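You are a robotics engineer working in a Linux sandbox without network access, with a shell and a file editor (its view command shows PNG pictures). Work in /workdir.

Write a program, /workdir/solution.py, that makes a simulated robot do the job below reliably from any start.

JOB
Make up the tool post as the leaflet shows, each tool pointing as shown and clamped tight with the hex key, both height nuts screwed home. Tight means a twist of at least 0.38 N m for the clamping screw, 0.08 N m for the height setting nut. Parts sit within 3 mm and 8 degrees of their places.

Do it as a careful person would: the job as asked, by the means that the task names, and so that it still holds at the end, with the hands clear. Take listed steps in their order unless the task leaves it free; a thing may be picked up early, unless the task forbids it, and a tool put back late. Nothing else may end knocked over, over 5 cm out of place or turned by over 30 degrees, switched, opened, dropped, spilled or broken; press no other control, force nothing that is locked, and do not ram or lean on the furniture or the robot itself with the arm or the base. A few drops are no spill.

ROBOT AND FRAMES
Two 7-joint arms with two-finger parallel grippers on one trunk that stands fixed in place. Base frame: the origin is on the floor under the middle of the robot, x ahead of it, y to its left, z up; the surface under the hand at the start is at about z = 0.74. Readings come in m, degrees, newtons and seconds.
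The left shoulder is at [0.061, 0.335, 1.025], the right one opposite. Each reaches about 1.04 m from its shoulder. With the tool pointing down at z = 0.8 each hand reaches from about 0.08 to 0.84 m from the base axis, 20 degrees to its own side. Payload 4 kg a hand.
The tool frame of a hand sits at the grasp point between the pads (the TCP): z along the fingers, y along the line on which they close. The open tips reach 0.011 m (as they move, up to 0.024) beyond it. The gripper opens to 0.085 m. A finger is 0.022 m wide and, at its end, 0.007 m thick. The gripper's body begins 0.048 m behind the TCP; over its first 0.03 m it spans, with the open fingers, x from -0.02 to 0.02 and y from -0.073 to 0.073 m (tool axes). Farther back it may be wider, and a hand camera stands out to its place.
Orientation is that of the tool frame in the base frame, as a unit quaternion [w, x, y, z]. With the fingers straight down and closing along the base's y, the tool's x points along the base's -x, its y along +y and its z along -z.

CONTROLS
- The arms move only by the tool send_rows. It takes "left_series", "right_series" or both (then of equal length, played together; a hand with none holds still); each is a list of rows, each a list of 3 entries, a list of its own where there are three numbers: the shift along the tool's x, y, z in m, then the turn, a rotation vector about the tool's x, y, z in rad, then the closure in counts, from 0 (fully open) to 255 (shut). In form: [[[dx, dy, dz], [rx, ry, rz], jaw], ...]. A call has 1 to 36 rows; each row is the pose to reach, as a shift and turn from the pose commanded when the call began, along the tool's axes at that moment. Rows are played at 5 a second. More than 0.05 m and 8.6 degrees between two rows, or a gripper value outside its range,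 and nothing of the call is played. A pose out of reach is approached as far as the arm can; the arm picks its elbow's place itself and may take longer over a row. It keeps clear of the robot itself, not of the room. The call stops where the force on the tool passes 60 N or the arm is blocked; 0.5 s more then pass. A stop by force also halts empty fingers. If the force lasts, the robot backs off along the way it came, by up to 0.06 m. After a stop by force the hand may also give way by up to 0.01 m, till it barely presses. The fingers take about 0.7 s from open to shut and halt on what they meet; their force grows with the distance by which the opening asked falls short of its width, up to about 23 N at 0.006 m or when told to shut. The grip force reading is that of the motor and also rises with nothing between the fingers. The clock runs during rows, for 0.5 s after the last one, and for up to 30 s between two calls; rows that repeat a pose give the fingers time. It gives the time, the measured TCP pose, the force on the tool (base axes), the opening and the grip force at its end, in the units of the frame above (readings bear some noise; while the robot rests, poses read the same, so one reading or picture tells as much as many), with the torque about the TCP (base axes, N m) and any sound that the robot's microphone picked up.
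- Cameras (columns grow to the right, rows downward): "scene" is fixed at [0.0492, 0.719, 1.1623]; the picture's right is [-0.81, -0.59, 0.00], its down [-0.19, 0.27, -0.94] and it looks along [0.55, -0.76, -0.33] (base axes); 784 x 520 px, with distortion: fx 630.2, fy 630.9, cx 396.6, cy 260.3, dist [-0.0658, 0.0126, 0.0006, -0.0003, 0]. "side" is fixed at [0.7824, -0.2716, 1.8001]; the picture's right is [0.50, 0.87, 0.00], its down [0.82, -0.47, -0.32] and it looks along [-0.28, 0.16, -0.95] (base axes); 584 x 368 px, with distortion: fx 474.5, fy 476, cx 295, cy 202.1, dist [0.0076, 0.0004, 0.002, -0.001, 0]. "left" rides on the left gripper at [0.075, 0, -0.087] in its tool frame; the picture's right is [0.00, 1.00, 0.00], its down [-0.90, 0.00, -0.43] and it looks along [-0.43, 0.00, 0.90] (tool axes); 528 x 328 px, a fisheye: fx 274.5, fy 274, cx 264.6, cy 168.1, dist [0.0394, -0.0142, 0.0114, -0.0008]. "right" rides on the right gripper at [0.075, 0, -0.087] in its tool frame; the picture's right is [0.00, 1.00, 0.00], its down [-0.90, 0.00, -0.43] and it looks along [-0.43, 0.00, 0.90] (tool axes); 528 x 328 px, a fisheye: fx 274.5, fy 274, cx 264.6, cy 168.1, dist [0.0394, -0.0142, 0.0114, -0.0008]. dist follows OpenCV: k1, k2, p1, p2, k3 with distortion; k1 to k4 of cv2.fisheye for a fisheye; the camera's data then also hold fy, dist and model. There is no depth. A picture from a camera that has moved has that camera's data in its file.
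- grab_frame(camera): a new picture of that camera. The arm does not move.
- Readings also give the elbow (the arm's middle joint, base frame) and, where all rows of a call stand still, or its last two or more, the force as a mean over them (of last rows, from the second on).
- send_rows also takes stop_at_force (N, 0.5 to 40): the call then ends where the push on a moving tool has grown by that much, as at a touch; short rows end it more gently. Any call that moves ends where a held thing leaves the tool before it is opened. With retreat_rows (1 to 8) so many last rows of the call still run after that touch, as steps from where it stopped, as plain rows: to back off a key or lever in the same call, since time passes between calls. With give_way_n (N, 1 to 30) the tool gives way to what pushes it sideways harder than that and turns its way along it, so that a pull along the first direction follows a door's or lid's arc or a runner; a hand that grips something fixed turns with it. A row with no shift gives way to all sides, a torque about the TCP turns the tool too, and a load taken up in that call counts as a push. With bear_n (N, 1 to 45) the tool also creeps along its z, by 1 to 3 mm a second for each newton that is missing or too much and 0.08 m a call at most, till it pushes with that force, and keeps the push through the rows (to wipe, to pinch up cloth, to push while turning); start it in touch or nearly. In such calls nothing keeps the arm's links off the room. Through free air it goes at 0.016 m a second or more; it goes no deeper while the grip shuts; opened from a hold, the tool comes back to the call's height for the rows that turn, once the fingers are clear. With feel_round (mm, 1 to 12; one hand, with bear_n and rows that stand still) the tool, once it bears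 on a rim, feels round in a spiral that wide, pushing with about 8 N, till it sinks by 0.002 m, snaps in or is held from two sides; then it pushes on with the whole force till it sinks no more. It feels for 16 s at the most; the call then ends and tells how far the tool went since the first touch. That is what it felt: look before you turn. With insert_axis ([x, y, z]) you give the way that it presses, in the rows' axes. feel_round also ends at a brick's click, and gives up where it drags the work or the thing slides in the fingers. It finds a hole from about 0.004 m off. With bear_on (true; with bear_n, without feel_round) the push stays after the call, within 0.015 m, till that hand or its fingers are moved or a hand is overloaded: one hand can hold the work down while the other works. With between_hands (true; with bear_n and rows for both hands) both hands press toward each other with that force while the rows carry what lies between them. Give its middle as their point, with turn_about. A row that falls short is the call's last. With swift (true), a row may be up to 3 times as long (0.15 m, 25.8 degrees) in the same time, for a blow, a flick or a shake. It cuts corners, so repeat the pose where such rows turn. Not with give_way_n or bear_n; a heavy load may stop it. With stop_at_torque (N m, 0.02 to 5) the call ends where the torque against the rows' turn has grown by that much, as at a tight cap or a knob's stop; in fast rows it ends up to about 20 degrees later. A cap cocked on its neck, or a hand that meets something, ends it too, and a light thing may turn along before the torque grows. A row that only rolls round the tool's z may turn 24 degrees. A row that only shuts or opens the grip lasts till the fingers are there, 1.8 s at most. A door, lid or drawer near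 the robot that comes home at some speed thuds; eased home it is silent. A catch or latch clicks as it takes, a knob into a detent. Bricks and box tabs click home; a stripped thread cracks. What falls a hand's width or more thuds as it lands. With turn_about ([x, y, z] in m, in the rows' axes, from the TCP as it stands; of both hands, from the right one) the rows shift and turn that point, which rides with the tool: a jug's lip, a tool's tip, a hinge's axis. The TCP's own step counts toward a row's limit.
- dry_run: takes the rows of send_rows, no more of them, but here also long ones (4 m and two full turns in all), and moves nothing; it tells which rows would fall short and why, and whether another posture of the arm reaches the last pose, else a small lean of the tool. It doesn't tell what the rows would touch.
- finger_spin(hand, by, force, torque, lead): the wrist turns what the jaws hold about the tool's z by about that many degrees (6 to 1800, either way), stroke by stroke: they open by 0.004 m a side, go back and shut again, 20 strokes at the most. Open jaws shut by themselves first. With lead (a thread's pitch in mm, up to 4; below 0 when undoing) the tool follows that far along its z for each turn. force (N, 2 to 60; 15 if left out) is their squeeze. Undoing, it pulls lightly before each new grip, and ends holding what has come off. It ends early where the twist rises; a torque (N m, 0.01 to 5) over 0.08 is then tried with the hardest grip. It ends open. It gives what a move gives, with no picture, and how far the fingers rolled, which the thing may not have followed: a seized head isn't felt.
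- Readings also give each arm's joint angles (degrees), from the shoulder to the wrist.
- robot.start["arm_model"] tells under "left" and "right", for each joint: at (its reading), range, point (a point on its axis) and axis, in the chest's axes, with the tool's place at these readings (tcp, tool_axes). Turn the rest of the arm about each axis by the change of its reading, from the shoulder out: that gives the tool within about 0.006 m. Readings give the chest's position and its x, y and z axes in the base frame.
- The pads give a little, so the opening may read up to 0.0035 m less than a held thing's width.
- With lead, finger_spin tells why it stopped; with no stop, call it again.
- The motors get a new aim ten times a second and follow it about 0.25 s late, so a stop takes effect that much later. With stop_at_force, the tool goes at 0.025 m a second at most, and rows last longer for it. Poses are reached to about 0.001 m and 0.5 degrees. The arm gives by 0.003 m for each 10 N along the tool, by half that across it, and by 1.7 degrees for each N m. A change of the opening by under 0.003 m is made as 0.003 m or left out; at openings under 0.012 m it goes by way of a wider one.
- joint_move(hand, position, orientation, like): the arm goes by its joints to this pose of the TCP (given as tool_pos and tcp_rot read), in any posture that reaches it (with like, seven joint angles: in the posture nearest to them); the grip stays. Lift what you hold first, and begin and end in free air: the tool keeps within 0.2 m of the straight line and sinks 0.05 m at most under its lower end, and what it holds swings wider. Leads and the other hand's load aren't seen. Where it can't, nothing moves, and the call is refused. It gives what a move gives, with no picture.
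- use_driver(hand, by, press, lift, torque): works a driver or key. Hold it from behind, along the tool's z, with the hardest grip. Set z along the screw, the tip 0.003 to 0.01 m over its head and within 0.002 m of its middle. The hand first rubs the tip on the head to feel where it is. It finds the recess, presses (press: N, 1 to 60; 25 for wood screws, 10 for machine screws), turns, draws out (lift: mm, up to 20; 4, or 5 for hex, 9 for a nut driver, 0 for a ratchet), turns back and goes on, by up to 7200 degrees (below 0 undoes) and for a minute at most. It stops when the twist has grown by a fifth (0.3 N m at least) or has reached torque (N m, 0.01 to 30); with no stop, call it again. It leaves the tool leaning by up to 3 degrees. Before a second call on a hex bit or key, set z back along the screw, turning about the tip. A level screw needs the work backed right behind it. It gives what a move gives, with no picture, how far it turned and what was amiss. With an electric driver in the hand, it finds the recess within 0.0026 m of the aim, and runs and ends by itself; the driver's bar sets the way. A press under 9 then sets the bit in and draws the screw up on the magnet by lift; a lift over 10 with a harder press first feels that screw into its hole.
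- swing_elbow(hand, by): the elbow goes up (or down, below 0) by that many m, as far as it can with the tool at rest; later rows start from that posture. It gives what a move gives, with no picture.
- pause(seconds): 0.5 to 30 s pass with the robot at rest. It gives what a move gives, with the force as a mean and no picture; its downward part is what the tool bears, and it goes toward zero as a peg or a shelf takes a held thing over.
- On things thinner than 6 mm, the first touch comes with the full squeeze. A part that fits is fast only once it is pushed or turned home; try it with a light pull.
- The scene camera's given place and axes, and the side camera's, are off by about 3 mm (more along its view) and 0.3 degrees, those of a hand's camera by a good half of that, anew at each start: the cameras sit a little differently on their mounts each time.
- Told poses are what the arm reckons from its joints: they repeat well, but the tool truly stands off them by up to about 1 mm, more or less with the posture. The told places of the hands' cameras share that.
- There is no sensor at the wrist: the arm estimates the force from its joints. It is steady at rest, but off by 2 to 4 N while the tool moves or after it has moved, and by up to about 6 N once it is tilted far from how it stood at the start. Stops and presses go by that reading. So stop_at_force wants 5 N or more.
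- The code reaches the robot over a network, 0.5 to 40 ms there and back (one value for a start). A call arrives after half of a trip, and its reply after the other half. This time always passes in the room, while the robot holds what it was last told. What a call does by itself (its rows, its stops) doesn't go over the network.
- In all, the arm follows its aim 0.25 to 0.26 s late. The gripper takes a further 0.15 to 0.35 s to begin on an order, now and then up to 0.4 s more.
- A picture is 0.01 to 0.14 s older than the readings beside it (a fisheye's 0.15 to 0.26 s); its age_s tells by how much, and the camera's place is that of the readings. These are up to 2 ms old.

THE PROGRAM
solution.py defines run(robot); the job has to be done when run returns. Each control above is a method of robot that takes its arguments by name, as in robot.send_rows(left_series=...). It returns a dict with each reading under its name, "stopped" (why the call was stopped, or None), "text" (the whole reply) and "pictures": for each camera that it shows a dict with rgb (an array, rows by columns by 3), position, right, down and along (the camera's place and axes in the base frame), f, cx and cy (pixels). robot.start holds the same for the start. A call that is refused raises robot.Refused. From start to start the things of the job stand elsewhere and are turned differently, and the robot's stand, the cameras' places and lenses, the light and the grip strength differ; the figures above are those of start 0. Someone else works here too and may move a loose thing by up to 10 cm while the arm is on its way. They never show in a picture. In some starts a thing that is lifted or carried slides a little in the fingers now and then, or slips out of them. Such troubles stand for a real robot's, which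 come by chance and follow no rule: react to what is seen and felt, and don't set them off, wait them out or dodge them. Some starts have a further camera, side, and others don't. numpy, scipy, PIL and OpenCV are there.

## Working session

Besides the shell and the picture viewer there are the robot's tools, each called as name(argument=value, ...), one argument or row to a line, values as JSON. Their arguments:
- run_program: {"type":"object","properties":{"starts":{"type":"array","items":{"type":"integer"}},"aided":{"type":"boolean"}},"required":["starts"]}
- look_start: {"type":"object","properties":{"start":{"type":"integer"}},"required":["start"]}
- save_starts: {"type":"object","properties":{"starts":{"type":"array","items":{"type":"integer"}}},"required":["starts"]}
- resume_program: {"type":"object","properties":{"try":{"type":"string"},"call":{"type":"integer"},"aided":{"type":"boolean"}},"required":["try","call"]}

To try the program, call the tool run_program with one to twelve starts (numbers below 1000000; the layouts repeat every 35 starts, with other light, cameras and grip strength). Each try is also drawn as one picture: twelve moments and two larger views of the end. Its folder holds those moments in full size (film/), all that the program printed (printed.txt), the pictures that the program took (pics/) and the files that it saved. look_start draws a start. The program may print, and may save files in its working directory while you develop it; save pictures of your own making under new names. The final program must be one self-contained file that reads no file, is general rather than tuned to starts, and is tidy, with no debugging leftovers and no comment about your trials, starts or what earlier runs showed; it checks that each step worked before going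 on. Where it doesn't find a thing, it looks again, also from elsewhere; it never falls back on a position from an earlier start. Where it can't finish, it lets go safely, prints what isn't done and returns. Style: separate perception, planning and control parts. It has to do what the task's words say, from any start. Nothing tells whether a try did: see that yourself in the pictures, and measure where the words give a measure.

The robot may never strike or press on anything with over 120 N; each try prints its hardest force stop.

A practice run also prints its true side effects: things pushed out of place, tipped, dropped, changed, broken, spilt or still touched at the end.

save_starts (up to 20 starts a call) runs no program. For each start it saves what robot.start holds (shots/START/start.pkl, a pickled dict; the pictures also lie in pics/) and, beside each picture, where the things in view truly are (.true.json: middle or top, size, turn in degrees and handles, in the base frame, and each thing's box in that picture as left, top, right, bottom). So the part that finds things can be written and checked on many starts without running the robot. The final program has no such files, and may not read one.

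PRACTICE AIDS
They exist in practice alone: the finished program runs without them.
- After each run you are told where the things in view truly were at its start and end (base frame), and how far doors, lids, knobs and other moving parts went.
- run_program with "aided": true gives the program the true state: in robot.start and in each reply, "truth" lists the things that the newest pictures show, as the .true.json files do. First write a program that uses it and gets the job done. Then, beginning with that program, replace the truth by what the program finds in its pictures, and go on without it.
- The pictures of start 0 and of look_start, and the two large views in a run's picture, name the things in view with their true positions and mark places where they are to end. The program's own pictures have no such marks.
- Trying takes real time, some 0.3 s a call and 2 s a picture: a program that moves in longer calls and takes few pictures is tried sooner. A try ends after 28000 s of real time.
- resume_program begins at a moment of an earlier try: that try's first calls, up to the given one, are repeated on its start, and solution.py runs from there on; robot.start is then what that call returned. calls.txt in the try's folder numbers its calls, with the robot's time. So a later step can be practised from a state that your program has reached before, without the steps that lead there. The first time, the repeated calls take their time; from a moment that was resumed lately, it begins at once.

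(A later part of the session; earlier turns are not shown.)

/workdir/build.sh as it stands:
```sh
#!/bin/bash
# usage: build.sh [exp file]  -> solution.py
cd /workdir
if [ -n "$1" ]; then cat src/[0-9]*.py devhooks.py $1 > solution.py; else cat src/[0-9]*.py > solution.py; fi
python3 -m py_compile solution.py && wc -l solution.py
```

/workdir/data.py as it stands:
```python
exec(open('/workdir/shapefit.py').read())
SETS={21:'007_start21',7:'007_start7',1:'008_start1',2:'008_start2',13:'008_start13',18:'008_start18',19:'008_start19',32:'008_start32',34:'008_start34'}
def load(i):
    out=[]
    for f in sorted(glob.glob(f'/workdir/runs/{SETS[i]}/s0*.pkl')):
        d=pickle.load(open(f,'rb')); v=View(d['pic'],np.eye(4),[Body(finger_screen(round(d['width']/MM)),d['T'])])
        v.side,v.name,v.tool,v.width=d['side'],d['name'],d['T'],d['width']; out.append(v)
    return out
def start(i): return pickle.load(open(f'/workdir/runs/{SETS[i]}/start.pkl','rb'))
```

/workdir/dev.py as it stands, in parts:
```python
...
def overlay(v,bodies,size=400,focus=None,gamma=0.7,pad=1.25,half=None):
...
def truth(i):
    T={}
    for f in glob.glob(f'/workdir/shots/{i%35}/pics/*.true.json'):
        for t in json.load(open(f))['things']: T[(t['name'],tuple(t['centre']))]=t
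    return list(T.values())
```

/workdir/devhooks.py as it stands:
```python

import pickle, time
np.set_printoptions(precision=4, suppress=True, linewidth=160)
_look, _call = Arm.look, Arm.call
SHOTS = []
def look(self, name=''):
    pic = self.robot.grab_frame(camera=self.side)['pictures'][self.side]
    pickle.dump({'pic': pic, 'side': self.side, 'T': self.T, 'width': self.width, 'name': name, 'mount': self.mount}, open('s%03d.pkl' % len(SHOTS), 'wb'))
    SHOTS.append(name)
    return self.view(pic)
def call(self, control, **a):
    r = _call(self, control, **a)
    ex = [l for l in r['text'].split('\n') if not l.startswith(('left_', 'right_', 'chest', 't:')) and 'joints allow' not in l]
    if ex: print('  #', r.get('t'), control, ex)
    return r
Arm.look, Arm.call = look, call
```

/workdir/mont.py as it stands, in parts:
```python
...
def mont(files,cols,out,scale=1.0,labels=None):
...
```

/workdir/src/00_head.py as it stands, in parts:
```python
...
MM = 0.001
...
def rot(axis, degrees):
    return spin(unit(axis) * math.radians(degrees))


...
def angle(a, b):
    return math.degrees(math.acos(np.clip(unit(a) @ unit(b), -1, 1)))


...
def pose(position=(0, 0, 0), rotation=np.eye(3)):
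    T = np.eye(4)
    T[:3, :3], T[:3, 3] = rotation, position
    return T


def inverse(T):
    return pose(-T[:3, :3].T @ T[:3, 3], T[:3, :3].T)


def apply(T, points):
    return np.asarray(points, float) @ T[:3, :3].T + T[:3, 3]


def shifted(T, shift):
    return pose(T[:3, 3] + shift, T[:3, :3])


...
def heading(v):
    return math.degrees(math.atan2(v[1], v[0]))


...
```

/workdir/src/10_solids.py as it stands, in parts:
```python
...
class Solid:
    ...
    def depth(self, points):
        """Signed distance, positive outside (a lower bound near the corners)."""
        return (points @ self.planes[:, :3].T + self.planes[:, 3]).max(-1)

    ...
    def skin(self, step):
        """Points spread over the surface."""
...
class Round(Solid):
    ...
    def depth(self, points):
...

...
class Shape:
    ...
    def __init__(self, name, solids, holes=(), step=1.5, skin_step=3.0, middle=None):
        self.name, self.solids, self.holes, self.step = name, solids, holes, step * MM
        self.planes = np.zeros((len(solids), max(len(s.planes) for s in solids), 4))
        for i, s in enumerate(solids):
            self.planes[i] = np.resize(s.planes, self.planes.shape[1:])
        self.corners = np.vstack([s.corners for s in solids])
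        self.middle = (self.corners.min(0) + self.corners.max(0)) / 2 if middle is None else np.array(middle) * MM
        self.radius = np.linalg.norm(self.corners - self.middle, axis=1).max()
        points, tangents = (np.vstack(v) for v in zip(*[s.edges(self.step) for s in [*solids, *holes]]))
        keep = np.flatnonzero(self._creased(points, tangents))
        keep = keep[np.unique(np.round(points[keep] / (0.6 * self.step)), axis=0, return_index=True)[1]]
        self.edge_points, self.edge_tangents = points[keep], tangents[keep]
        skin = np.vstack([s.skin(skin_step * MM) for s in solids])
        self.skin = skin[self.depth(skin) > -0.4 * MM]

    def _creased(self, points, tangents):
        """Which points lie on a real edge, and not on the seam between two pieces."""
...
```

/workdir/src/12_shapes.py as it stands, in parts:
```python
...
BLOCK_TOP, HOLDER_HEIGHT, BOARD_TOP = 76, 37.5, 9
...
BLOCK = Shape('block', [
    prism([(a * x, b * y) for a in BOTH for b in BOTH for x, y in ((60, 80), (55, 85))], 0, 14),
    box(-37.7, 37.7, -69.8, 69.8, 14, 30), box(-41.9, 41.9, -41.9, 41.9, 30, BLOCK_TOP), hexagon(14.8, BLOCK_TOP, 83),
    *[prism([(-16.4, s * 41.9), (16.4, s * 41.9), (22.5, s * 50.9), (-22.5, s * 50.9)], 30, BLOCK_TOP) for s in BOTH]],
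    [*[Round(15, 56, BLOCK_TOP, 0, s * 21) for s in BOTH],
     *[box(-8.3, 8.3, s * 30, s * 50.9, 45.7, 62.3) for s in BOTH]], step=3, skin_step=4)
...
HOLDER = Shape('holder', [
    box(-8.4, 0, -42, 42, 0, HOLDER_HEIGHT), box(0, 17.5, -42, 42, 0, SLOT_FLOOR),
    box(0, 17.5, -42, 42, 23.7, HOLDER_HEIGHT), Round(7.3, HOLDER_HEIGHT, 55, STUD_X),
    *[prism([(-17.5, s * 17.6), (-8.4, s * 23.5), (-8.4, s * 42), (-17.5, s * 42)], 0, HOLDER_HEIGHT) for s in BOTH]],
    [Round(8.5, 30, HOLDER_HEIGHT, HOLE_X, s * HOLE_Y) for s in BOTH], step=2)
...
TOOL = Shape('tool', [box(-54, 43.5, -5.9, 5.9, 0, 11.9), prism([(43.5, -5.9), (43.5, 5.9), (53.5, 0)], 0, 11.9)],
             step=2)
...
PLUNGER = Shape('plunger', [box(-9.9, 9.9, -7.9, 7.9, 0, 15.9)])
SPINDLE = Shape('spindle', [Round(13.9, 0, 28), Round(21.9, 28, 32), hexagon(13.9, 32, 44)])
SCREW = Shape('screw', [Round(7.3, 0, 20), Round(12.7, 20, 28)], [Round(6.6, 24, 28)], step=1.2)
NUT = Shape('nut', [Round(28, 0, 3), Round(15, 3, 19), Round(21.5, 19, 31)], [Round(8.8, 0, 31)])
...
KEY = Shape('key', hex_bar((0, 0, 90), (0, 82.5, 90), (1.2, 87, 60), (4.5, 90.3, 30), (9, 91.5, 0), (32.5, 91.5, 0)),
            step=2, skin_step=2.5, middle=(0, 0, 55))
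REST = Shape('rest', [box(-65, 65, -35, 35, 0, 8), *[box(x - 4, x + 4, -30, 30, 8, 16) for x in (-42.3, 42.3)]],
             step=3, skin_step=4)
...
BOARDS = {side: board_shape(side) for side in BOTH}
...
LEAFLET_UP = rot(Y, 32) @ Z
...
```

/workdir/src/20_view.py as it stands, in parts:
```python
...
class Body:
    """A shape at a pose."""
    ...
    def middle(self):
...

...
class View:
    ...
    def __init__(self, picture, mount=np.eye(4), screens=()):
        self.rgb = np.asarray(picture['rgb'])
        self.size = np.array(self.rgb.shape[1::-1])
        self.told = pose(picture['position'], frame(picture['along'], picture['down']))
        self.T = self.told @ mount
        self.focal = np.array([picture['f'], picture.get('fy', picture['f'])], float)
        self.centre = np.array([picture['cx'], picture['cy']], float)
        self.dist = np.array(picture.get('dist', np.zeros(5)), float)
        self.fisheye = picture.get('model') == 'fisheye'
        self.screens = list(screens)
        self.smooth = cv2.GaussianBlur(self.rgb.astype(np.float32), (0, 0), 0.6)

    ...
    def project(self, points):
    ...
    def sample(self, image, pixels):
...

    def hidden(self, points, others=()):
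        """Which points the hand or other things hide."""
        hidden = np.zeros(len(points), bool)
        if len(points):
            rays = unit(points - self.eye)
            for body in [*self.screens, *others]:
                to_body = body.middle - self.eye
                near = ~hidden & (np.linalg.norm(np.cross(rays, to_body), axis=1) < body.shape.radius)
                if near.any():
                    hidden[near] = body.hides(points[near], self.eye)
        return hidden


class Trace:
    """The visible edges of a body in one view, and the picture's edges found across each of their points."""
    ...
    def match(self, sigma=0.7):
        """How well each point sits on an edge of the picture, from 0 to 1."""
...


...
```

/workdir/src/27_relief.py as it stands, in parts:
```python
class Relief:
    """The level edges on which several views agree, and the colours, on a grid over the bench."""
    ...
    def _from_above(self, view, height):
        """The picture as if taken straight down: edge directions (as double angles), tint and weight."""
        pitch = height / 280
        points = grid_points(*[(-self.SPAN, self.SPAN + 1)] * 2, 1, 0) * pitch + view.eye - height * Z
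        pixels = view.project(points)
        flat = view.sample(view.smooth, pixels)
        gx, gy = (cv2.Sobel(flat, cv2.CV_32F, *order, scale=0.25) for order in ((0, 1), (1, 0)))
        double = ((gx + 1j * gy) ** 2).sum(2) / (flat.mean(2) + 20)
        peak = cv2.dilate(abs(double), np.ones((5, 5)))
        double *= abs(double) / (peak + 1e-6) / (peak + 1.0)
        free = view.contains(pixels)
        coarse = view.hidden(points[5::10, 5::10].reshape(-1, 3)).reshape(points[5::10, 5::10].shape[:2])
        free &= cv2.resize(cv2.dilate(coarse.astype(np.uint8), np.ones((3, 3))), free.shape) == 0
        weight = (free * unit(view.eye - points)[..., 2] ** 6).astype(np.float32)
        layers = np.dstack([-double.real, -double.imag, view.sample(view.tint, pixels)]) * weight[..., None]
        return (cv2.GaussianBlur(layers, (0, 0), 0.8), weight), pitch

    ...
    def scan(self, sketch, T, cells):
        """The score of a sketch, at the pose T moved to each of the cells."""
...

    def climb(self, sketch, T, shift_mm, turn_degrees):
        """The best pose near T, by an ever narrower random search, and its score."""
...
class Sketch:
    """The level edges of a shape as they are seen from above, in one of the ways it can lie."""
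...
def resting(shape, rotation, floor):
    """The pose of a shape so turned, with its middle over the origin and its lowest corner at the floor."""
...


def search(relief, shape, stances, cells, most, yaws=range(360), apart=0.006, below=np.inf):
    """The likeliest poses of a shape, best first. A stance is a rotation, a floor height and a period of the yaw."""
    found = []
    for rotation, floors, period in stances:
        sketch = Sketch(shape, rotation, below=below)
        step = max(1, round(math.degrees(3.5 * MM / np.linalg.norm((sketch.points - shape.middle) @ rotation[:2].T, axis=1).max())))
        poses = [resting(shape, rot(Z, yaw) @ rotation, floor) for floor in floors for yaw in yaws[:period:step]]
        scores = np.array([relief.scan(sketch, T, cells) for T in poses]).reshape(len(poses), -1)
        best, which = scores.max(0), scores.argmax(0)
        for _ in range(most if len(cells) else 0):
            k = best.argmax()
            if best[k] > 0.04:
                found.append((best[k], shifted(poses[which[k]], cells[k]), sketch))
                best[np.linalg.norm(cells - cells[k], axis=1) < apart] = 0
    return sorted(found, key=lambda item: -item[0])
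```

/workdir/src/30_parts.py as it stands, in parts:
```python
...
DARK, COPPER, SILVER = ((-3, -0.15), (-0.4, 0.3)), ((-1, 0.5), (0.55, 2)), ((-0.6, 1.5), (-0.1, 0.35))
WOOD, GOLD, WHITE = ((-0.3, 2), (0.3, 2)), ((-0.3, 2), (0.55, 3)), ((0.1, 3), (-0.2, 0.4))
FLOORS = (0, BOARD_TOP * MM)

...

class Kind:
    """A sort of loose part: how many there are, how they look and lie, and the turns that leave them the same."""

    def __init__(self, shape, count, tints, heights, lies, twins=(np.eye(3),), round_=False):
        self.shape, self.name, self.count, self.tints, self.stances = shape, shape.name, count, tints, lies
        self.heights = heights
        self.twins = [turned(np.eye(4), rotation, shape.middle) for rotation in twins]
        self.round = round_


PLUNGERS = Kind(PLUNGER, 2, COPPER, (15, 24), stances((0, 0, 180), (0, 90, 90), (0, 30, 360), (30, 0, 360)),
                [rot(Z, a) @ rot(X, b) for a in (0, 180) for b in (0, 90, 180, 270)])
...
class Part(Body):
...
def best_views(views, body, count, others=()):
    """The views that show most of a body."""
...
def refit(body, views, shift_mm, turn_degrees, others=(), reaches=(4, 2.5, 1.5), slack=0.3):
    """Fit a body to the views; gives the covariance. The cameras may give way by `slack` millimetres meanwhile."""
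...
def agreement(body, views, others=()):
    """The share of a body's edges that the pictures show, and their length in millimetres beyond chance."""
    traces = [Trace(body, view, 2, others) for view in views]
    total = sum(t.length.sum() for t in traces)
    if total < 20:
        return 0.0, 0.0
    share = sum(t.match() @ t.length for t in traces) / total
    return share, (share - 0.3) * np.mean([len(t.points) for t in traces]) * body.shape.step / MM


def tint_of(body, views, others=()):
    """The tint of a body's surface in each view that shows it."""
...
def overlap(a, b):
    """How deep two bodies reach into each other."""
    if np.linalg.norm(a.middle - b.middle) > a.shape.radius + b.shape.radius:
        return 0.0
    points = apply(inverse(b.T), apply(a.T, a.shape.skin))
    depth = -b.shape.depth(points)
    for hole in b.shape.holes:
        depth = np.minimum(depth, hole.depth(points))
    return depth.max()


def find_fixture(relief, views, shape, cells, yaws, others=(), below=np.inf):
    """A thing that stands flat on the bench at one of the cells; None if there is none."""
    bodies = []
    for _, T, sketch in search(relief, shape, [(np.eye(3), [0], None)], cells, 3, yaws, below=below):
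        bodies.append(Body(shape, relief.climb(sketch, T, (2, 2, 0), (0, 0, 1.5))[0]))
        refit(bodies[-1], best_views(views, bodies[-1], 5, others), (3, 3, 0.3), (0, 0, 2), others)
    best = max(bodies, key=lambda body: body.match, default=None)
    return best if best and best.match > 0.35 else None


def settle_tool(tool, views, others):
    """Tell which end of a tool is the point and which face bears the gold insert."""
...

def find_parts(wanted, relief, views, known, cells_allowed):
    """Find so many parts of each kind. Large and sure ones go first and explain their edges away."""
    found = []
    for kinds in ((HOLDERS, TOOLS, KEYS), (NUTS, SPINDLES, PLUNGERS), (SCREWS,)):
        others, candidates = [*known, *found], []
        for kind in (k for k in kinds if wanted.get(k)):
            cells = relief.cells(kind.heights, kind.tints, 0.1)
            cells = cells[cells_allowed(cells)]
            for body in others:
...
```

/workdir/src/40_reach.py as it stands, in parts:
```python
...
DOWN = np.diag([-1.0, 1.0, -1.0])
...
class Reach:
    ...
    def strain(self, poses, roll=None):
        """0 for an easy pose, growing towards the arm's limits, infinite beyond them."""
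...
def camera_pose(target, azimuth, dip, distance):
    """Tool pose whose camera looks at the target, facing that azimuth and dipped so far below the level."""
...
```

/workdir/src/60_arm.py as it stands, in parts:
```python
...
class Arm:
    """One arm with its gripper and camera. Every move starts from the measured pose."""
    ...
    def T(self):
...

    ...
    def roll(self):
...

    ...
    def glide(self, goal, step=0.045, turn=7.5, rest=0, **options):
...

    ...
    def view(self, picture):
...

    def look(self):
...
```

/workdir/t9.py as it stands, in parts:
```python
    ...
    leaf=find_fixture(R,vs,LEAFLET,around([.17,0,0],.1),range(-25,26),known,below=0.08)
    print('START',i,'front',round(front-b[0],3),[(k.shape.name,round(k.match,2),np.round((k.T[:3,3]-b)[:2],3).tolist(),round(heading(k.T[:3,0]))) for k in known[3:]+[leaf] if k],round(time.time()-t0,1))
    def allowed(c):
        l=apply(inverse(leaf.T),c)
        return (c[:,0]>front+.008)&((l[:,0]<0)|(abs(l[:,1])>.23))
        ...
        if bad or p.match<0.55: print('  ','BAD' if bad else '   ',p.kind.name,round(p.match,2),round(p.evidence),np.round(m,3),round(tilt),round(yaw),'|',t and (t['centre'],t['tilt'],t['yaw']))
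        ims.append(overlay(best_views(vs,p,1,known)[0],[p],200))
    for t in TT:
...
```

View /workdir/v/a.png

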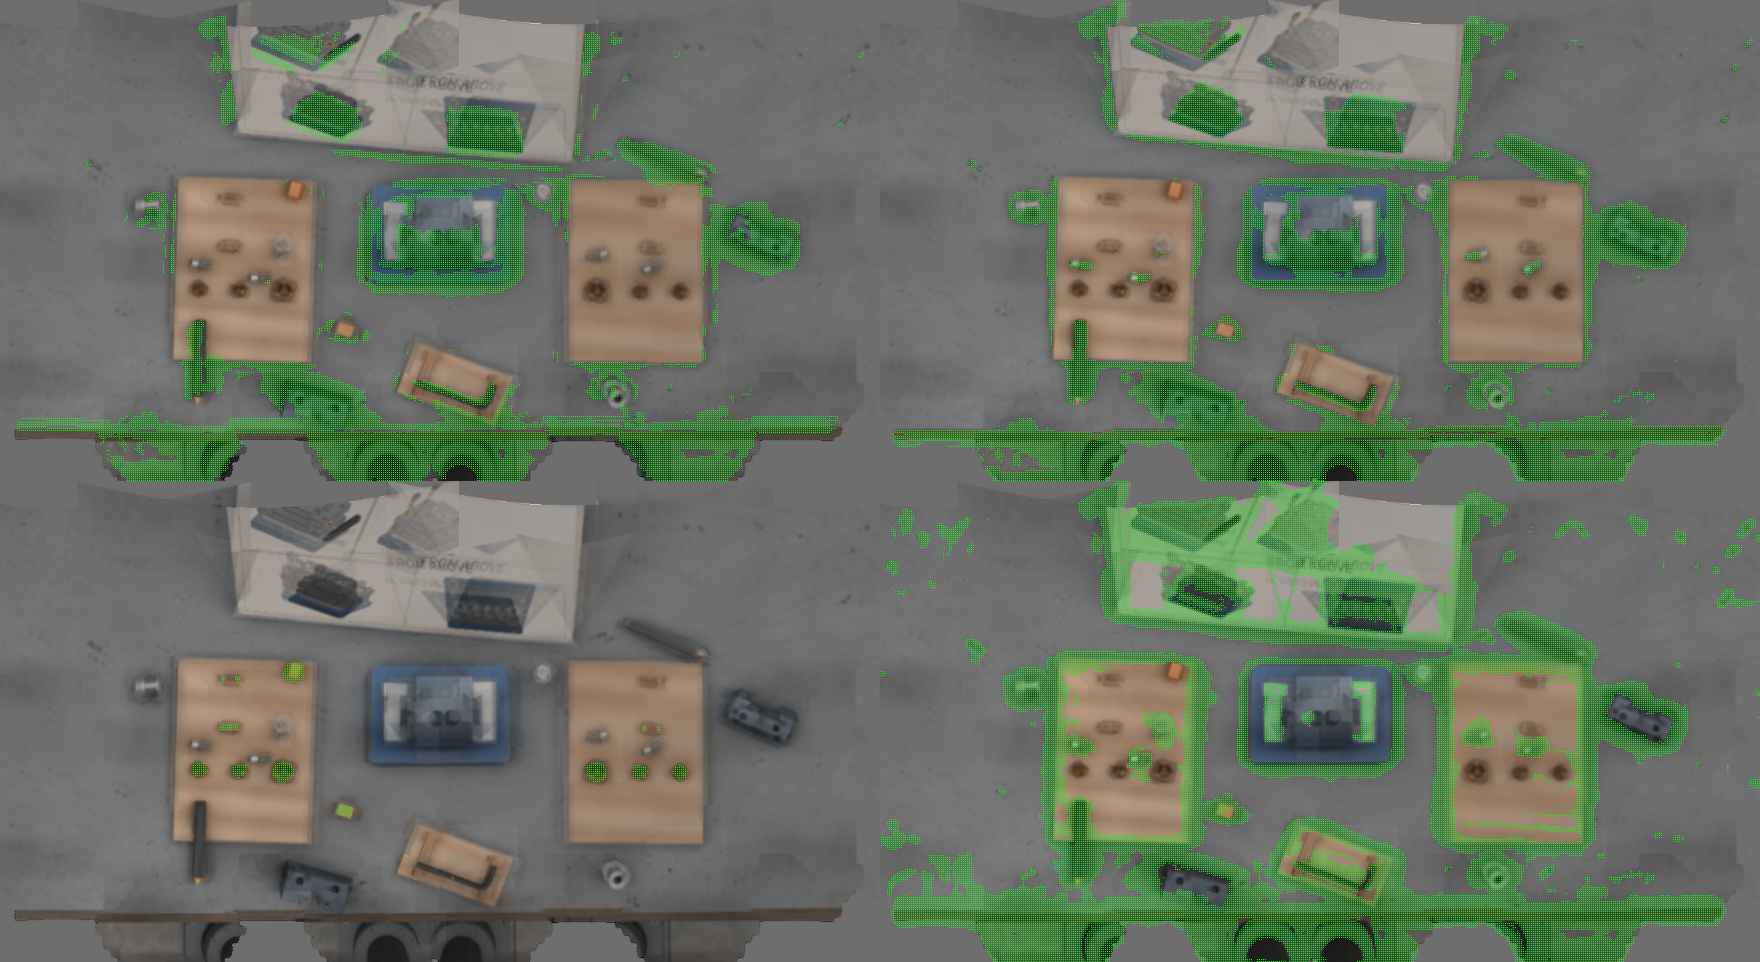

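```bash
cd /workdir && python3 - <<'EOF'
s=open('src/20_view.py').read()
s=s.replace('''        self.smooth = cv2''','''        self.fresh = np.ones(self.rgb.shape[:2], np.float32)     # 0 where an edge belongs to something known
        self.smooth = cv2''')
s=s.replace('''    def hidden(self, points, others=()):''','''    def discount(self, bodies, areas=()):
        """Mark the edges of known bodies, and whole areas given by their rims, as telling nothing new."""
        self.fresh[:] = 1
        for body in bodies:
            trace = Trace(body, self, 1)
            along = trace.normals[:, ::-1] * [1, -1] * trace.length[:, None] / 2
            strokes = np.round(np.stack([trace.pixels - along, trace.pixels + along], 1) * 16).astype(np.int32)
            cv2.polylines(self.fresh, list(strokes), False, 0, 3, shift=4)
        for rim in areas:
            cv2.fillPoly(self.fresh, [np.round(self.project(rim)).astype(np.int32)], 0)

    def hidden(self, points, others=()):''')
open('src/20_view.py','w').write(s)
s=open('src/27_relief.py').read()
s=s.replace("double *= abs(double) / (peak + 1e-6) / (peak + 1.0)","double *= view.sample(view.fresh, pixels) * abs(double) / (peak + 1e-6) / (peak + 1.0)")
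a=s.index('def search(')
s=s[:a]+'''class Stance:
    """A way to lie, up to the yaw: flat on one of some floors, or leaning at about such a slant."""

    def __init__(self, pitch=0, roll=0, period=360, floors=(0, BOARD_TOP), leaning=False):
        self.rotation, self.period = rot(Y, pitch) @ rot(X, roll), period
        self.floors, self.leaning = np.array(floors) * MM, leaning
        self.shift_mm, self.turn_degrees = ((2, 2, 2), (6, 6, 4)) if leaning else ((2, 2, 0.4), (0.5, 0.5, 4))


def search(relief, shape, stance, cells, most, yaws=range(360), below=np.inf):
    """The likeliest poses of a shape in a stance above the cells, with their scores."""
    sketch = Sketch(shape, stance.rotation, below=below)
    size = np.linalg.norm((sketch.points - shape.middle) @ stance.rotation[:2].T, axis=1).max()
    yaws = yaws[:stance.period:max(1, round(math.degrees(3.5 * MM / size)))]
    poses = [resting(shape, rot(Z, yaw) @ stance.rotation, floor) for floor in stance.floors for yaw in yaws]
    scores = np.array([relief.scan(sketch, T, cells) for T in poses])
    best, which, found = scores.max(0), scores.argmax(0), []
    while len(found) < most and best.max(initial=0) > 0.03:
        k = best.argmax()
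        found.append(relief.climb(sketch, shifted(poses[which[k]], cells[k]), stance.shift_mm, stance.turn_degrees))
        best[np.linalg.norm(cells - cells[k], axis=1) < max(0.007, size / 2)] = 0
    return found
'''
open('src/27_relief.py','w').write(s)

s=open('src/30_parts.py').read()
a=s.index('FLOORS ='); b=s.index('class Kind')
s=s[:a]+'\n\n'+s[b:]
a=s.index('PLUNGERS ='); b=s.index('KINDS =')
s=s[:a]+'''def leaning(*slants, floors=(0, BOARD_TOP)):
    return [Stance(pitch, roll, floors=floors, leaning=True) for pitch, roll in slants]


SOCKET_FLOORS = (0, BOARD_TOP, 11)
PLUNGERS = Kind(PLUNGER, 2, COPPER, (15, 24), [Stance(period=180), Stance(90, period=90), *leaning((30, 0), (0, 30))],
                [rot(Z, a) @ rot(X, b) for a in (0, 180) for b in (0, 90, 180, 270)])
SPINDLES = Kind(SPINDLE, 2, SILVER, (18, 27, 42, 54),
                [Stance(period=60, floors=SOCKET_FLOORS), Stance(82), Stance(180, period=1),
                 *leaning((15, 0), (65, 0), (100, 0))], [rot(Z, 60 * k) for k in range(6)])
HOLDERS = Kind(HOLDER, 2, DARK, (36, 45), [Stance(), Stance(90), Stance(-90), Stance(roll=90),
                                           *leaning((16, 0), (-16, 0), (0, 9), (0, -9), floors=(0, 5))])
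TOOLS = Kind(TOOL, 2, DARK, (12, 21, 27), [Stance(period=180, floors=(0, BOARD_TOP, 15)), *leaning((7, 0), (15, 0))])
SCREWS = Kind(SCREW, 4, SILVER, (9, 18, 27, 39), [Stance(period=1, floors=SOCKET_FLOORS), Stance(180, period=1),
                                                  Stance(82), *leaning((60, 0), (105, 0))], round_=True)
NUTS = Kind(NUT, 2, SILVER, (21, 30, 39), [Stance(period=1), Stance(180, period=1), Stance(98),
                                           *leaning((20, 0), (75, 0), (115, 0))], round_=True)
KEYS = Kind(KEY, 1, DARK, (6, 15, 21), [Stance(roll=roll, floors=(0, BOARD_TOP, 16)) for roll in (90, -90)]
            + leaning((0, 80), (0, 100), (0, -80), (0, -100), floors=(0, 8)))
'''+s[b:]
s=s.replace('''    total = sum(t.length.sum() for t in traces)
    if total < 20:
        return 0.0, 0.0
    share = sum(t.match() @ t.length for t in traces) / total
    return share, (share - 0.3) * np.mean([len(t.points) for t in traces]) * body.shape.step / MM''','''    fresh = [view.fresh[tuple(np.round(t.pixels).astype(int).T[::-1])] for view, t in zip(views, traces)]
    total = sum(t.length @ f for t, f in zip(traces, fresh))
    if total < 20:
        return 0.0, 0.0
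    share = sum(t.match() * f @ t.length for t, f in zip(traces, fresh)) / total
    return share, (share - 0.3) * np.mean([f.sum() for f in fresh]) * body.shape.step / MM''')
s=s.replace("points = apply(inverse(b.T), apply(a.T, a.shape.skin))","points = apply(inverse(b.T) @ a.T, a.shape.bulk)")
a=s.index("    for _, T, sketch in search(relief, shape"); b=s.index("        refit(bodies[-1]")
s=s[:a]+'''    for T, _ in search(relief, shape, Stance(floors=[0]), cells, 3, yaws, below):
        bodies.append(Body(shape, pose(np.r_[T[:2, 3], relief.bench], rot(Z, heading(T[:3, 0])))))
'''+s[b:]
a=s.index('def find_parts')
s=s[:a]+'''def candidates_of(kind, count, relief, views, cells, others):
    """Parts of a kind that may lie above the cells, fitted to the views."""
    seeds = [(score * (0.9 if stance.leaning else 1), Part(kind, T), stance)
             for stance in kind.stances for T, score in search(relief, kind.shape, stance, cells, count + 4)]
    tried, parts = [], []
    for _, part, stance in sorted(seeds, key=lambda seed: -seed[0]):
        if (len(tried) < 5 * count + 12 and sum(np.linalg.norm(m - part.middle) < 0.012 for m in tried) < 4
                and all(overlap(part, body) < 0.004 for body in others)):
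            tried.append(part.middle)
            shown = best_views(views, part, 5, others)
            refit(part, shown, stance.shift_mm, stance.turn_degrees, others)
            part.evidence *= 0.85 if stance.leaning else 1
            tints, (coldest, warmest) = tint_of(part, shown, others), kind.tints[1]
            if part.match > 0.42 and len(tints) and coldest - 0.1 < np.median(tints[:, 1]) < warmest + 0.1:
                parts.append(part)
    return parts


def find_parts(wanted, relief, views, known, allowed):
    """Find so many parts of each kind. Large and sure ones go first and take their room from the rest."""
    found = []
    for kinds in ((HOLDERS, TOOLS, KEYS), (NUTS, SPINDLES, PLUNGERS), (SCREWS,)):
        others, candidates = [*known, *found], []
        for kind in (k for k in kinds if wanted.get(k)):
            cells = relief.cells(kind.heights, kind.tints, 0.1)
            cells = cells[allowed(cells)]
            for body in others:
                if body.shape not in (REST, *BOARDS.values()):
                    cells = cells[body.depth(cells + (body.middle[2] - relief.bench) * Z) > 0.002]
            candidates += candidates_of(kind, wanted[kind], relief, views, cells, others)
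        for part in sorted(candidates, key=lambda p: -p.evidence * p.match):
            if (sum(p.kind is part.kind for p in found) < wanted[part.kind]
                    and all(overlap(part, body) < 0.0025 for body in [*known, *found])):
                if part.kind is TOOLS:
                    part = settle_tool(part, best_views(views, part, 6, others), others)
                found.append(part)
    return found
'''
open('src/30_parts.py','w').write(s)
s=open('src/10_solids.py').read()
s=s.replace('''        self.skin = skin[self.depth(skin) > -0.4 * MM]
''','''        self.skin = skin[self.depth(skin) > -0.4 * MM]
        self.bulk = np.vstack([self.skin, *[(s.corners + 3 * s.corners.mean(0)) / 4 for s in solids]])
''')
open('src/10_solids.py','w').write(s)
s=open('t9.py').read()
s=s.replace("    def allowed(c):","""    def rim(c):
        c=np.array(c); return np.vstack([np.linspace(p,q,40) for p,q in zip(c,np.roll(c,-1,0))])
    areas=[rim(apply(leaf.T,[u*LEAFLET_UP+y*Y for u,y in((-.002,-.218),(-.002,.218),(.2,.218),(.2,-.218))])),rim([(x,y,.74) for x,y in((front+.003,-.9),(front+.003,.9),(front-.4,.9),(front-.4,-.9))])]
    for v in vs: v.discount(known,areas)
    R=Relief(vs,0.74,b-[.28,.55,0],b+[.29,.55,0])
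    def allowed(c):""")
s=s.replace("ims.append(overlay(best_views(vs,p,1,known)[0],[p],200))","ims.append(overlay((best_views(vs,p,1,known) or vs)[0],[p],200))")
s=s.replace("[(k.shape.name,round(k.match,2),np.round((k.T[:3,3]-b)[:2],3).tolist(),round(heading(k.T[:3,0]))) for k in known[3:]+[leaf] if k]","[round(float(k.match),2) for k in known[1:]+[leaf] if k]")
open('t9.py','w').write(s)
EOF
cat > ev.sh <<'EOF'
export OMP_NUM_THREADS=1 OPENBLAS_NUM_THREADS=1
(python3 t9.py 19 7 1 2 13 > v/o1.txt 2>&1 & python3 t9.py 18 21 32 34 > v/o2.txt 2>&1; wait); cat v/o1.txt v/o2.txt
EOF
bash ev.sh
```

```text
START 19 front -0.258 [0.79, 0.74, 0.73, 0.81] 7.4
  time 46.6 11
   MISSED clamping screw [0.684, -0.16, 0.765] 0
   MISSED clamping screw [0.694, -0.244, 0.751] 110
   MISSED clamping screw [0.68, 0.33, 0.765] 0
   MISSED clamping screw [0.716, 0.388, 0.754] 80
   MISSED height setting nut [0.777, 0.245, 0.764] 0
START 7 front -0.258 [0.74, 0.74, 0.72, 0.75] 7.9
  time 50.5 11
   BAD key 0.72 105 [ 0.454 -0.13   0.759] 89 -9 | None
   MISSED clamping screw [0.53, -0.37, 0.765] 0
   MISSED clamping screw [0.562, -0.396, 0.754] 81
   MISSED height setting nut [0.401, -0.411, 0.755] 0
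   MISSED clamping screw [0.586, 0.088, 0.754] 81
   MISSED clamping screw [0.57, 0.182, 0.754] 81
START 1 front -0.258 [0.8, 0.81, 0.77, 0.74] 7.3
  time 50.2 10
   BAD tool 0.83 175 [ 0.749 -0.302  0.747] 179 -113 | ([0.749, -0.304, 0.746], 0, -23.0)
   BAD key 0.73 123 [ 0.463 -0.04   0.763] 88 -20 | ([0.462, -0.041, 0.759], 0, -111.0)
   MISSED clamping screw [0.626, -0.216, 0.754] 81
   MISSED clamping screw [0.612, -0.287, 0.754] 81
   MISSED clamping screw [0.599, 0.203, 0.754] 81
   MISSED clamping screw [0.615, 0.277, 0.754] 81
   MISSED height setting nut [0.692, 0.344, 0.752] 98
START 2 front -0.256 [0.77, 0.83, 0.73, 0.78] 7.1
  time 48.0 11
   BAD spindle 0.42 24 [0.485 0.414 0.762] 1 -100 | ([0.578, 0.232, 0.773], 1, 5.0)
   MISSED cam spindle [0.676, -0.327, 0.75] 82
   MISSED clamping screw [0.58, -0.22, 0.765] 0
   MISSED clamping screw [0.599, -0.284, 0.754] 81
   MISSED clamping screw [0.634, 0.299, 0.754] 81
   MISSED clamping screw [0.583, 0.369, 0.745] 81
   MISSED height setting nut [0.484, 0.413, 0.755] 0
START 13 front -0.258 [0.8, 0.84, 0.77, 0.78] 6.8
  time 43.2 11
   BAD holder 0.66 189 [0.444 0.256 0.766] 1 85 | ([0.444, 0.253, 0.768], 0, 85.0)
   BAD key 0.47 51 [ 0.672 -0.27   0.76 ] 90 88 | ([0.486, 0.015, 0.759], 0, -79.0)
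   MISSED clamping screw [0.598, -0.163, 0.754] 81
   MISSED clamping screw [0.61, -0.228, 0.754] 81
   MISSED clamping screw [0.58, 0.28, 0.765] 0
   MISSED clamping screw [0.609, 0.338, 0.754] 80
   MISSED height setting nut [0.455, 0.176, 0.752] 98
   MISSED large hex key [0.486, 0.015, 0.759] 0
START 18 front -0.258 [0.78, 0.79, 0.76, 0.75] 7.6
  time 55.5 11
   BAD key 0.44 53 [0.544 0.136 0.752] 89 -91 | ([0.527, 0.064, 0.759], 0, -95.0)
   MISSED clamping screw [0.673, -0.197, 0.754] 81
   MISSED clamping screw [0.62, -0.269, 0.754] 81
   MISSED clamping screw [0.63, 0.28, 0.765] 0
   MISSED clamping screw [0.667, 0.29, 0.754] 81
   MISSED height setting nut [0.567, 0.398, 0.752] 98
   MISSED large hex key [0.527, 0.064, 0.759] 0
START 21 front -0.259 [0.72, 0.73, 0.73, 0.74] 6.7
  time 51.2 10
   BAD tool 0.7 130 [0.774 0.222 0.752] 171 -131 | ([0.78, 0.23, 0.754], 10, 141.0)
   BAD tool 0.64 111 [ 0.727 -0.271  0.752] 171 -88 | ([0.727, -0.26, 0.754], 8, -178.0)
   BAD key 0.59 79 [0.586 0.116 0.757] 87 11 | ([0.585, 0.124, 0.759], 0, -79.0)
       spindle 0.52 39 [ 0.581 -0.23   0.762] 0 -2 | ([0.581, -0.23, 0.762], 0, -17.0)
   MISSED spare turning tool [0.727, -0.26, 0.754] 8
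   MISSED cam spindle [0.68, 0.275, 0.773] 0
   MISSED spare turning tool [0.78, 0.23, 0.754] 10
   MISSED clamping screw [0.68, -0.17, 0.765] 0
   MISSED clamping screw [0.652, -0.274, 0.745] 80
   MISSED clamping screw [0.68, 0.33, 0.765] 0
   MISSED clamping screw [0.666, 0.43, 0.745] 81
   MISSED large hex key [0.585, 0.124, 0.759] 0
START 32 front -0.258 [0.69, 0.65, 0.71, 0.77] 6.6
  time 48.1 10
       spindle 0.54 51 [ 0.682 -0.372  0.762] 0 2 | ([0.682, -0.373, 0.762], 0, -174.0)
   MISSED cam spindle [0.53, 0.125, 0.773] 0
   MISSED clamping screw [0.567, -0.302, 0.754] 81
   MISSED clamping screw [0.547, -0.403, 0.751] 53
   MISSED clamping screw [0.53, 0.18, 0.765] 0
   MISSED clamping screw [0.545, 0.239, 0.754] 80
START 34 front -0.258 [0.72, 0.79, 0.74, 0.76] 6.6
  time 46.5 10
   BAD tool 0.79 153 [ 0.703 -0.29   0.755] 180 150 | ([0.713, -0.295, 0.755], 0, 59.0)
   BAD tool 0.74 155 [0.515 0.173 0.745] 178 94 | ([0.514, 0.164, 0.746], 90, -99.0)
   BAD key 0.69 109 [ 0.509 -0.068  0.759] 90 -6 | ([0.51, -0.061, 0.759], 0, -96.0)
   BAD screw 0.44 17 [ 0.79  -0.356  0.755] 71 -14 | ([0.63, -0.32, 0.765], 0, -90.0)
   MISSED cam spindle [0.797, -0.354, 0.75] 82
   MISSED spare turning tool [0.713, -0.295, 0.755] 0
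   MISSED cam spindle [0.63, 0.125, 0.773] 0
   MISSED spare turning tool [0.514, 0.164, 0.746] 90
   MISSED clamping screw [0.63, -0.32, 0.765] 0
   MISSED clamping screw [0.623, -0.426, 0.745] 81
   MISSED clamping screw [0.684, 0.175, 0.754] 81
   MISSED clamping screw [0.66, 0.206, 0.754] 81
   MISSED height setting nut [0.724, 0.21, 0.764] 0
   MISSED large hex key [0.51, -0.061, 0.759] 0
```

```bash
cd /workdir && cat > ctx.py <<'EOF'
exec(open('/workdir/data.py').read())
res=pickle.load(open('mounts.pkl','rb'))
NAME={'plunger':'locking plunger','spindle':'cam spindle','holder':'spare tool holder','tool':'spare turning tool','screw':'clamping screw','nut':'height setting nut','key':'large hex key'}
def ctx(i):
    vs=load(i)
    for v in vs: v.T=v.T0=v.told@res[i,v.side][0]
    S=pickle.load(open(f'v/scene{i}.pkl','rb'))[-5:]
    known=[Body(s,T) for s,(n,T) in zip((BLOCK,BOARDS[1],BOARDS[-1],REST),S)]
    return vs,known
EOF
cat > t11.py <<'EOF'
exec(open('ctx.py').read())
ims=[]
for i in map(int,sys.argv[2:]):
  vs,known=ctx(i); vs=[v for v in vs if v.name=='survey']
  for v in vs: v.discount(known)
  for kind in KINDS:
    if kind.name not in sys.argv[1]: continue
    for t in truth(i):
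        if t['name']!=NAME[kind.name]: continue
        c=np.array(t['centre']); R=Relief(best_views(vs,Body(PLUNGER,pose(c)),8),.74,c-.08,c+.08)
        cells=R.cells(kind.heights,kind.tints,0.1); cells=cells[np.linalg.norm((cells-c)[:,:2],axis=1)<(0.02 if kind is KEYS else .006)]
        out=[]
        for st in kind.stances:
            for T,sc in search(R,kind.shape,st,cells,1):
                p=Part(kind,T); o=max(overlap(p,k) for k in known); sh=best_views(vs,p,5,known); refit(p,sh,st.shift_mm,st.turn_degrees,known)
                out.append((p.evidence,sc,p,o,sh))
        out.sort(key=lambda o:-o[0]); print(i,kind.name,t['tilt'],len(cells),[f"ev{e:.0f} sc{sc:.2f} m{p.match:.2f} t{angle(p.T[:3,2],Z):.0f} o{o*1e3:.1f} w{np.median(tint_of(p,sh,known)[:,1]):.2f}" for e,sc,p,o,sh in out[:2]])
        if out and out[0][4]: ims+=[overlay(v,[out[0][2]],200) for v in out[0][4][:2]]
mont(ims,8,'v/a.png')
EOF
python3 t11.py screw,nut,spindle,key 1 2 2>&1 | grep -v Warn
```

```text
1 key 0 36 ['ev131 sc0.20 m0.77 t91 o3.7 w0.30', 'ev122 sc0.20 m0.70 t82 o4.0 w0.32']
1 nut 0 21 ['ev123 sc0.27 m0.74 t1 o0.0 w0.02', 'ev37 sc0.26 m0.44 t16 o0.0 w0.01']
1 nut 98 21 ['ev-2 sc0.06 m0.29 t0 o0.0 w0.00', 'ev-10 sc0.10 m0.26 t10 o0.0 w0.01']
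1 spindle 0 21 ['ev87 sc0.23 m0.69 t0 o0.0 w-0.00', 'ev86 sc0.25 m0.68 t0 o0.0 w-0.00']
1 spindle 0 21 ['ev85 sc0.18 m0.67 t0 o0.0 w0.19', 'ev84 sc0.21 m0.66 t0 o0.0 w0.19']
1 screw 81 21 ['ev31 sc0.11 m0.53 t81 o0.0 w0.25', 'ev28 sc0.08 m0.51 t81 o2.1 w0.25']
1 screw 81 21 ['ev40 sc0.09 m0.58 t78 o1.4 w0.27', 'ev36 sc0.09 m0.56 t81 o0.0 w0.26']
1 screw 81 21 ['ev35 sc0.07 m0.58 t83 o2.3 w0.24', 'ev34 sc0.10 m0.58 t82 o0.0 w0.26']
1 screw 81 21 ['ev44 sc0.10 m0.61 t81 o0.0 w0.28', 'ev-8 sc0.08 m0.23 t96 o4.4 w0.40']
2 key 0 33 ['ev115 sc0.21 m0.74 t98 o3.7 w0.26', 'ev102 sc0.21 m0.72 t112 o4.0 w0.34']
2 nut 0 21 ['ev129 sc0.27 m0.76 t1 o0.0 w0.02', 'ev123 sc0.20 m0.73 t2 o0.0 w0.01']
2 nut 0 21 ['ev113 sc0.28 m0.70 t1 o0.0 w0.01', 'ev113 sc0.27 m0.69 t0 o0.0 w0.01']
2 spindle 82 21 ['ev41 sc0.08 m0.47 t79 o0.0 w-0.01', 'ev15 sc0.09 m0.36 t88 o0.0 w-0.01']
2 spindle 1 16 ['ev45 sc0.19 m0.62 t1 o0.0 w0.21', 'ev43 sc0.19 m0.60 t2 o0.8 w0.22']
2 screw 0 0 []
2 screw 81 21 ['ev15 sc0.14 m0.57 t87 o4.5 w0.35', 'ev0 sc0.06 m0.30 t180 o3.9 w0.14']
2 screw 81 21 ['ev27 sc0.12 m0.51 t81 o0.0 w0.27', 'ev20 sc0.08 m0.45 t75 o4.4 w0.28']
2 screw 81 21 ['ev14 sc0.09 m0.41 t83 o0.0 w-0.00', 'ev-1 sc0.06 m0.30 t55 o0.0 w-0.00']
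```

View /workdir/v/a.png

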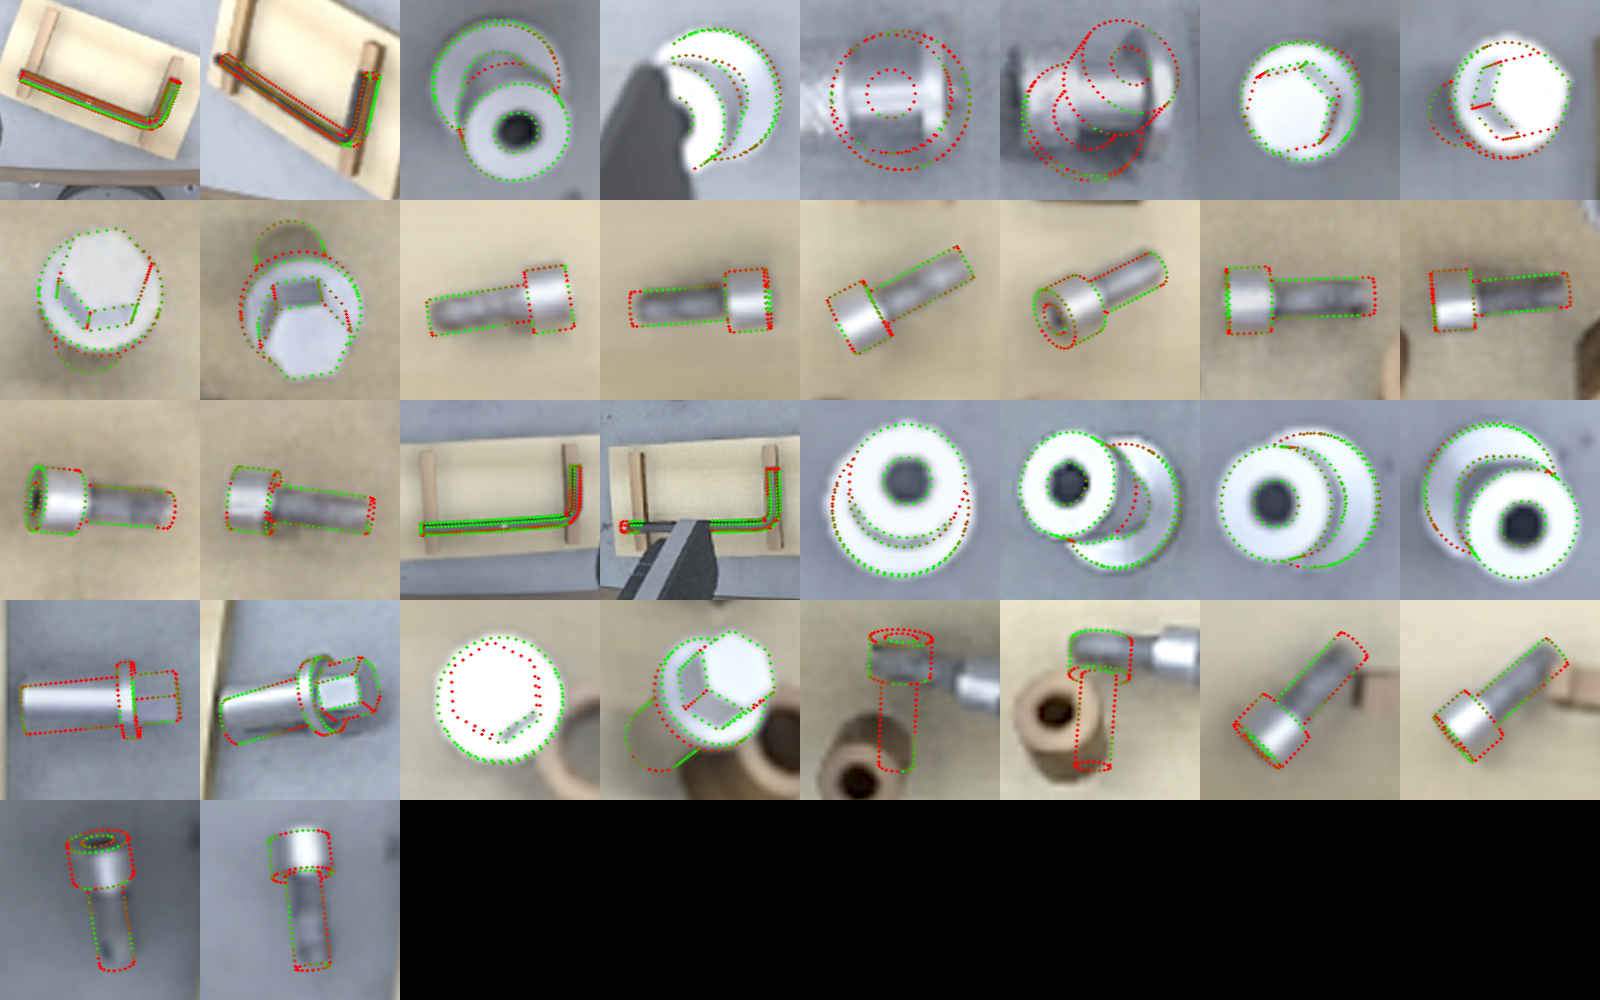

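```bash
cd /workdir && cat > exp2.py <<'EOF'


def run(robot):
    readings = dict(robot.start)
    arms = {s: Arm(robot, s, readings) for s in ('left', 'right')}
    def go(a, T):
        if np.linalg.norm(a.T[:3,3]-T[:3,3])>0.02:
            if a.T[2,3] < 0.90: a.glide(shifted(a.T, (0.905 - a.T[2, 3]) * Z))
            if T[2,3] < 0.90: a.glide(shifted(T, (0.905 - T[2, 3]) * Z))
        a.glide(T, rest=2)
    def park(a): go(a, pose([0.33, a.sign * 0.45, 1.03], rot(Z, a.sign * 130) @ DOWN))
    for a in arms.values(): park(a)
    one = any(abs(t['centre'][0]-0.692)<0.002 for t in robot.start['truth'] if 'nut' in t['name'])
    jobs = [('left','nutl',(0.692,0.344,0.752)),('left','screw',(0.615,0.277,0.754)),('right','nuts',(0.449,-0.239,0.755)),('right','key',(0.462,-0.041,0.759)),('right','tool',(0.749,-0.304,0.746))] if one else [('right','spl',(0.676,-0.327,0.75)),('left','screwb',(0.583,0.369,0.745)),('left','screws',(0.58,0.28,0.77)),('left','cradle',(0.665,0.295,0.755))]
    for side, name, c in jobs:
        a = arms[side]
        park(arms['left' if side == 'right' else 'right'])
        for az, dip in ((180, 90), (100, 70), (260, 70), (180, 60), (140,105)):
            T = camera_pose(c, az, dip, 0.165)
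            if np.isfinite(a.reach.strain(T)): go(a, T); a.look(name)
EOF
./build.sh exp2.py
```

```text
1084 solution.py
```

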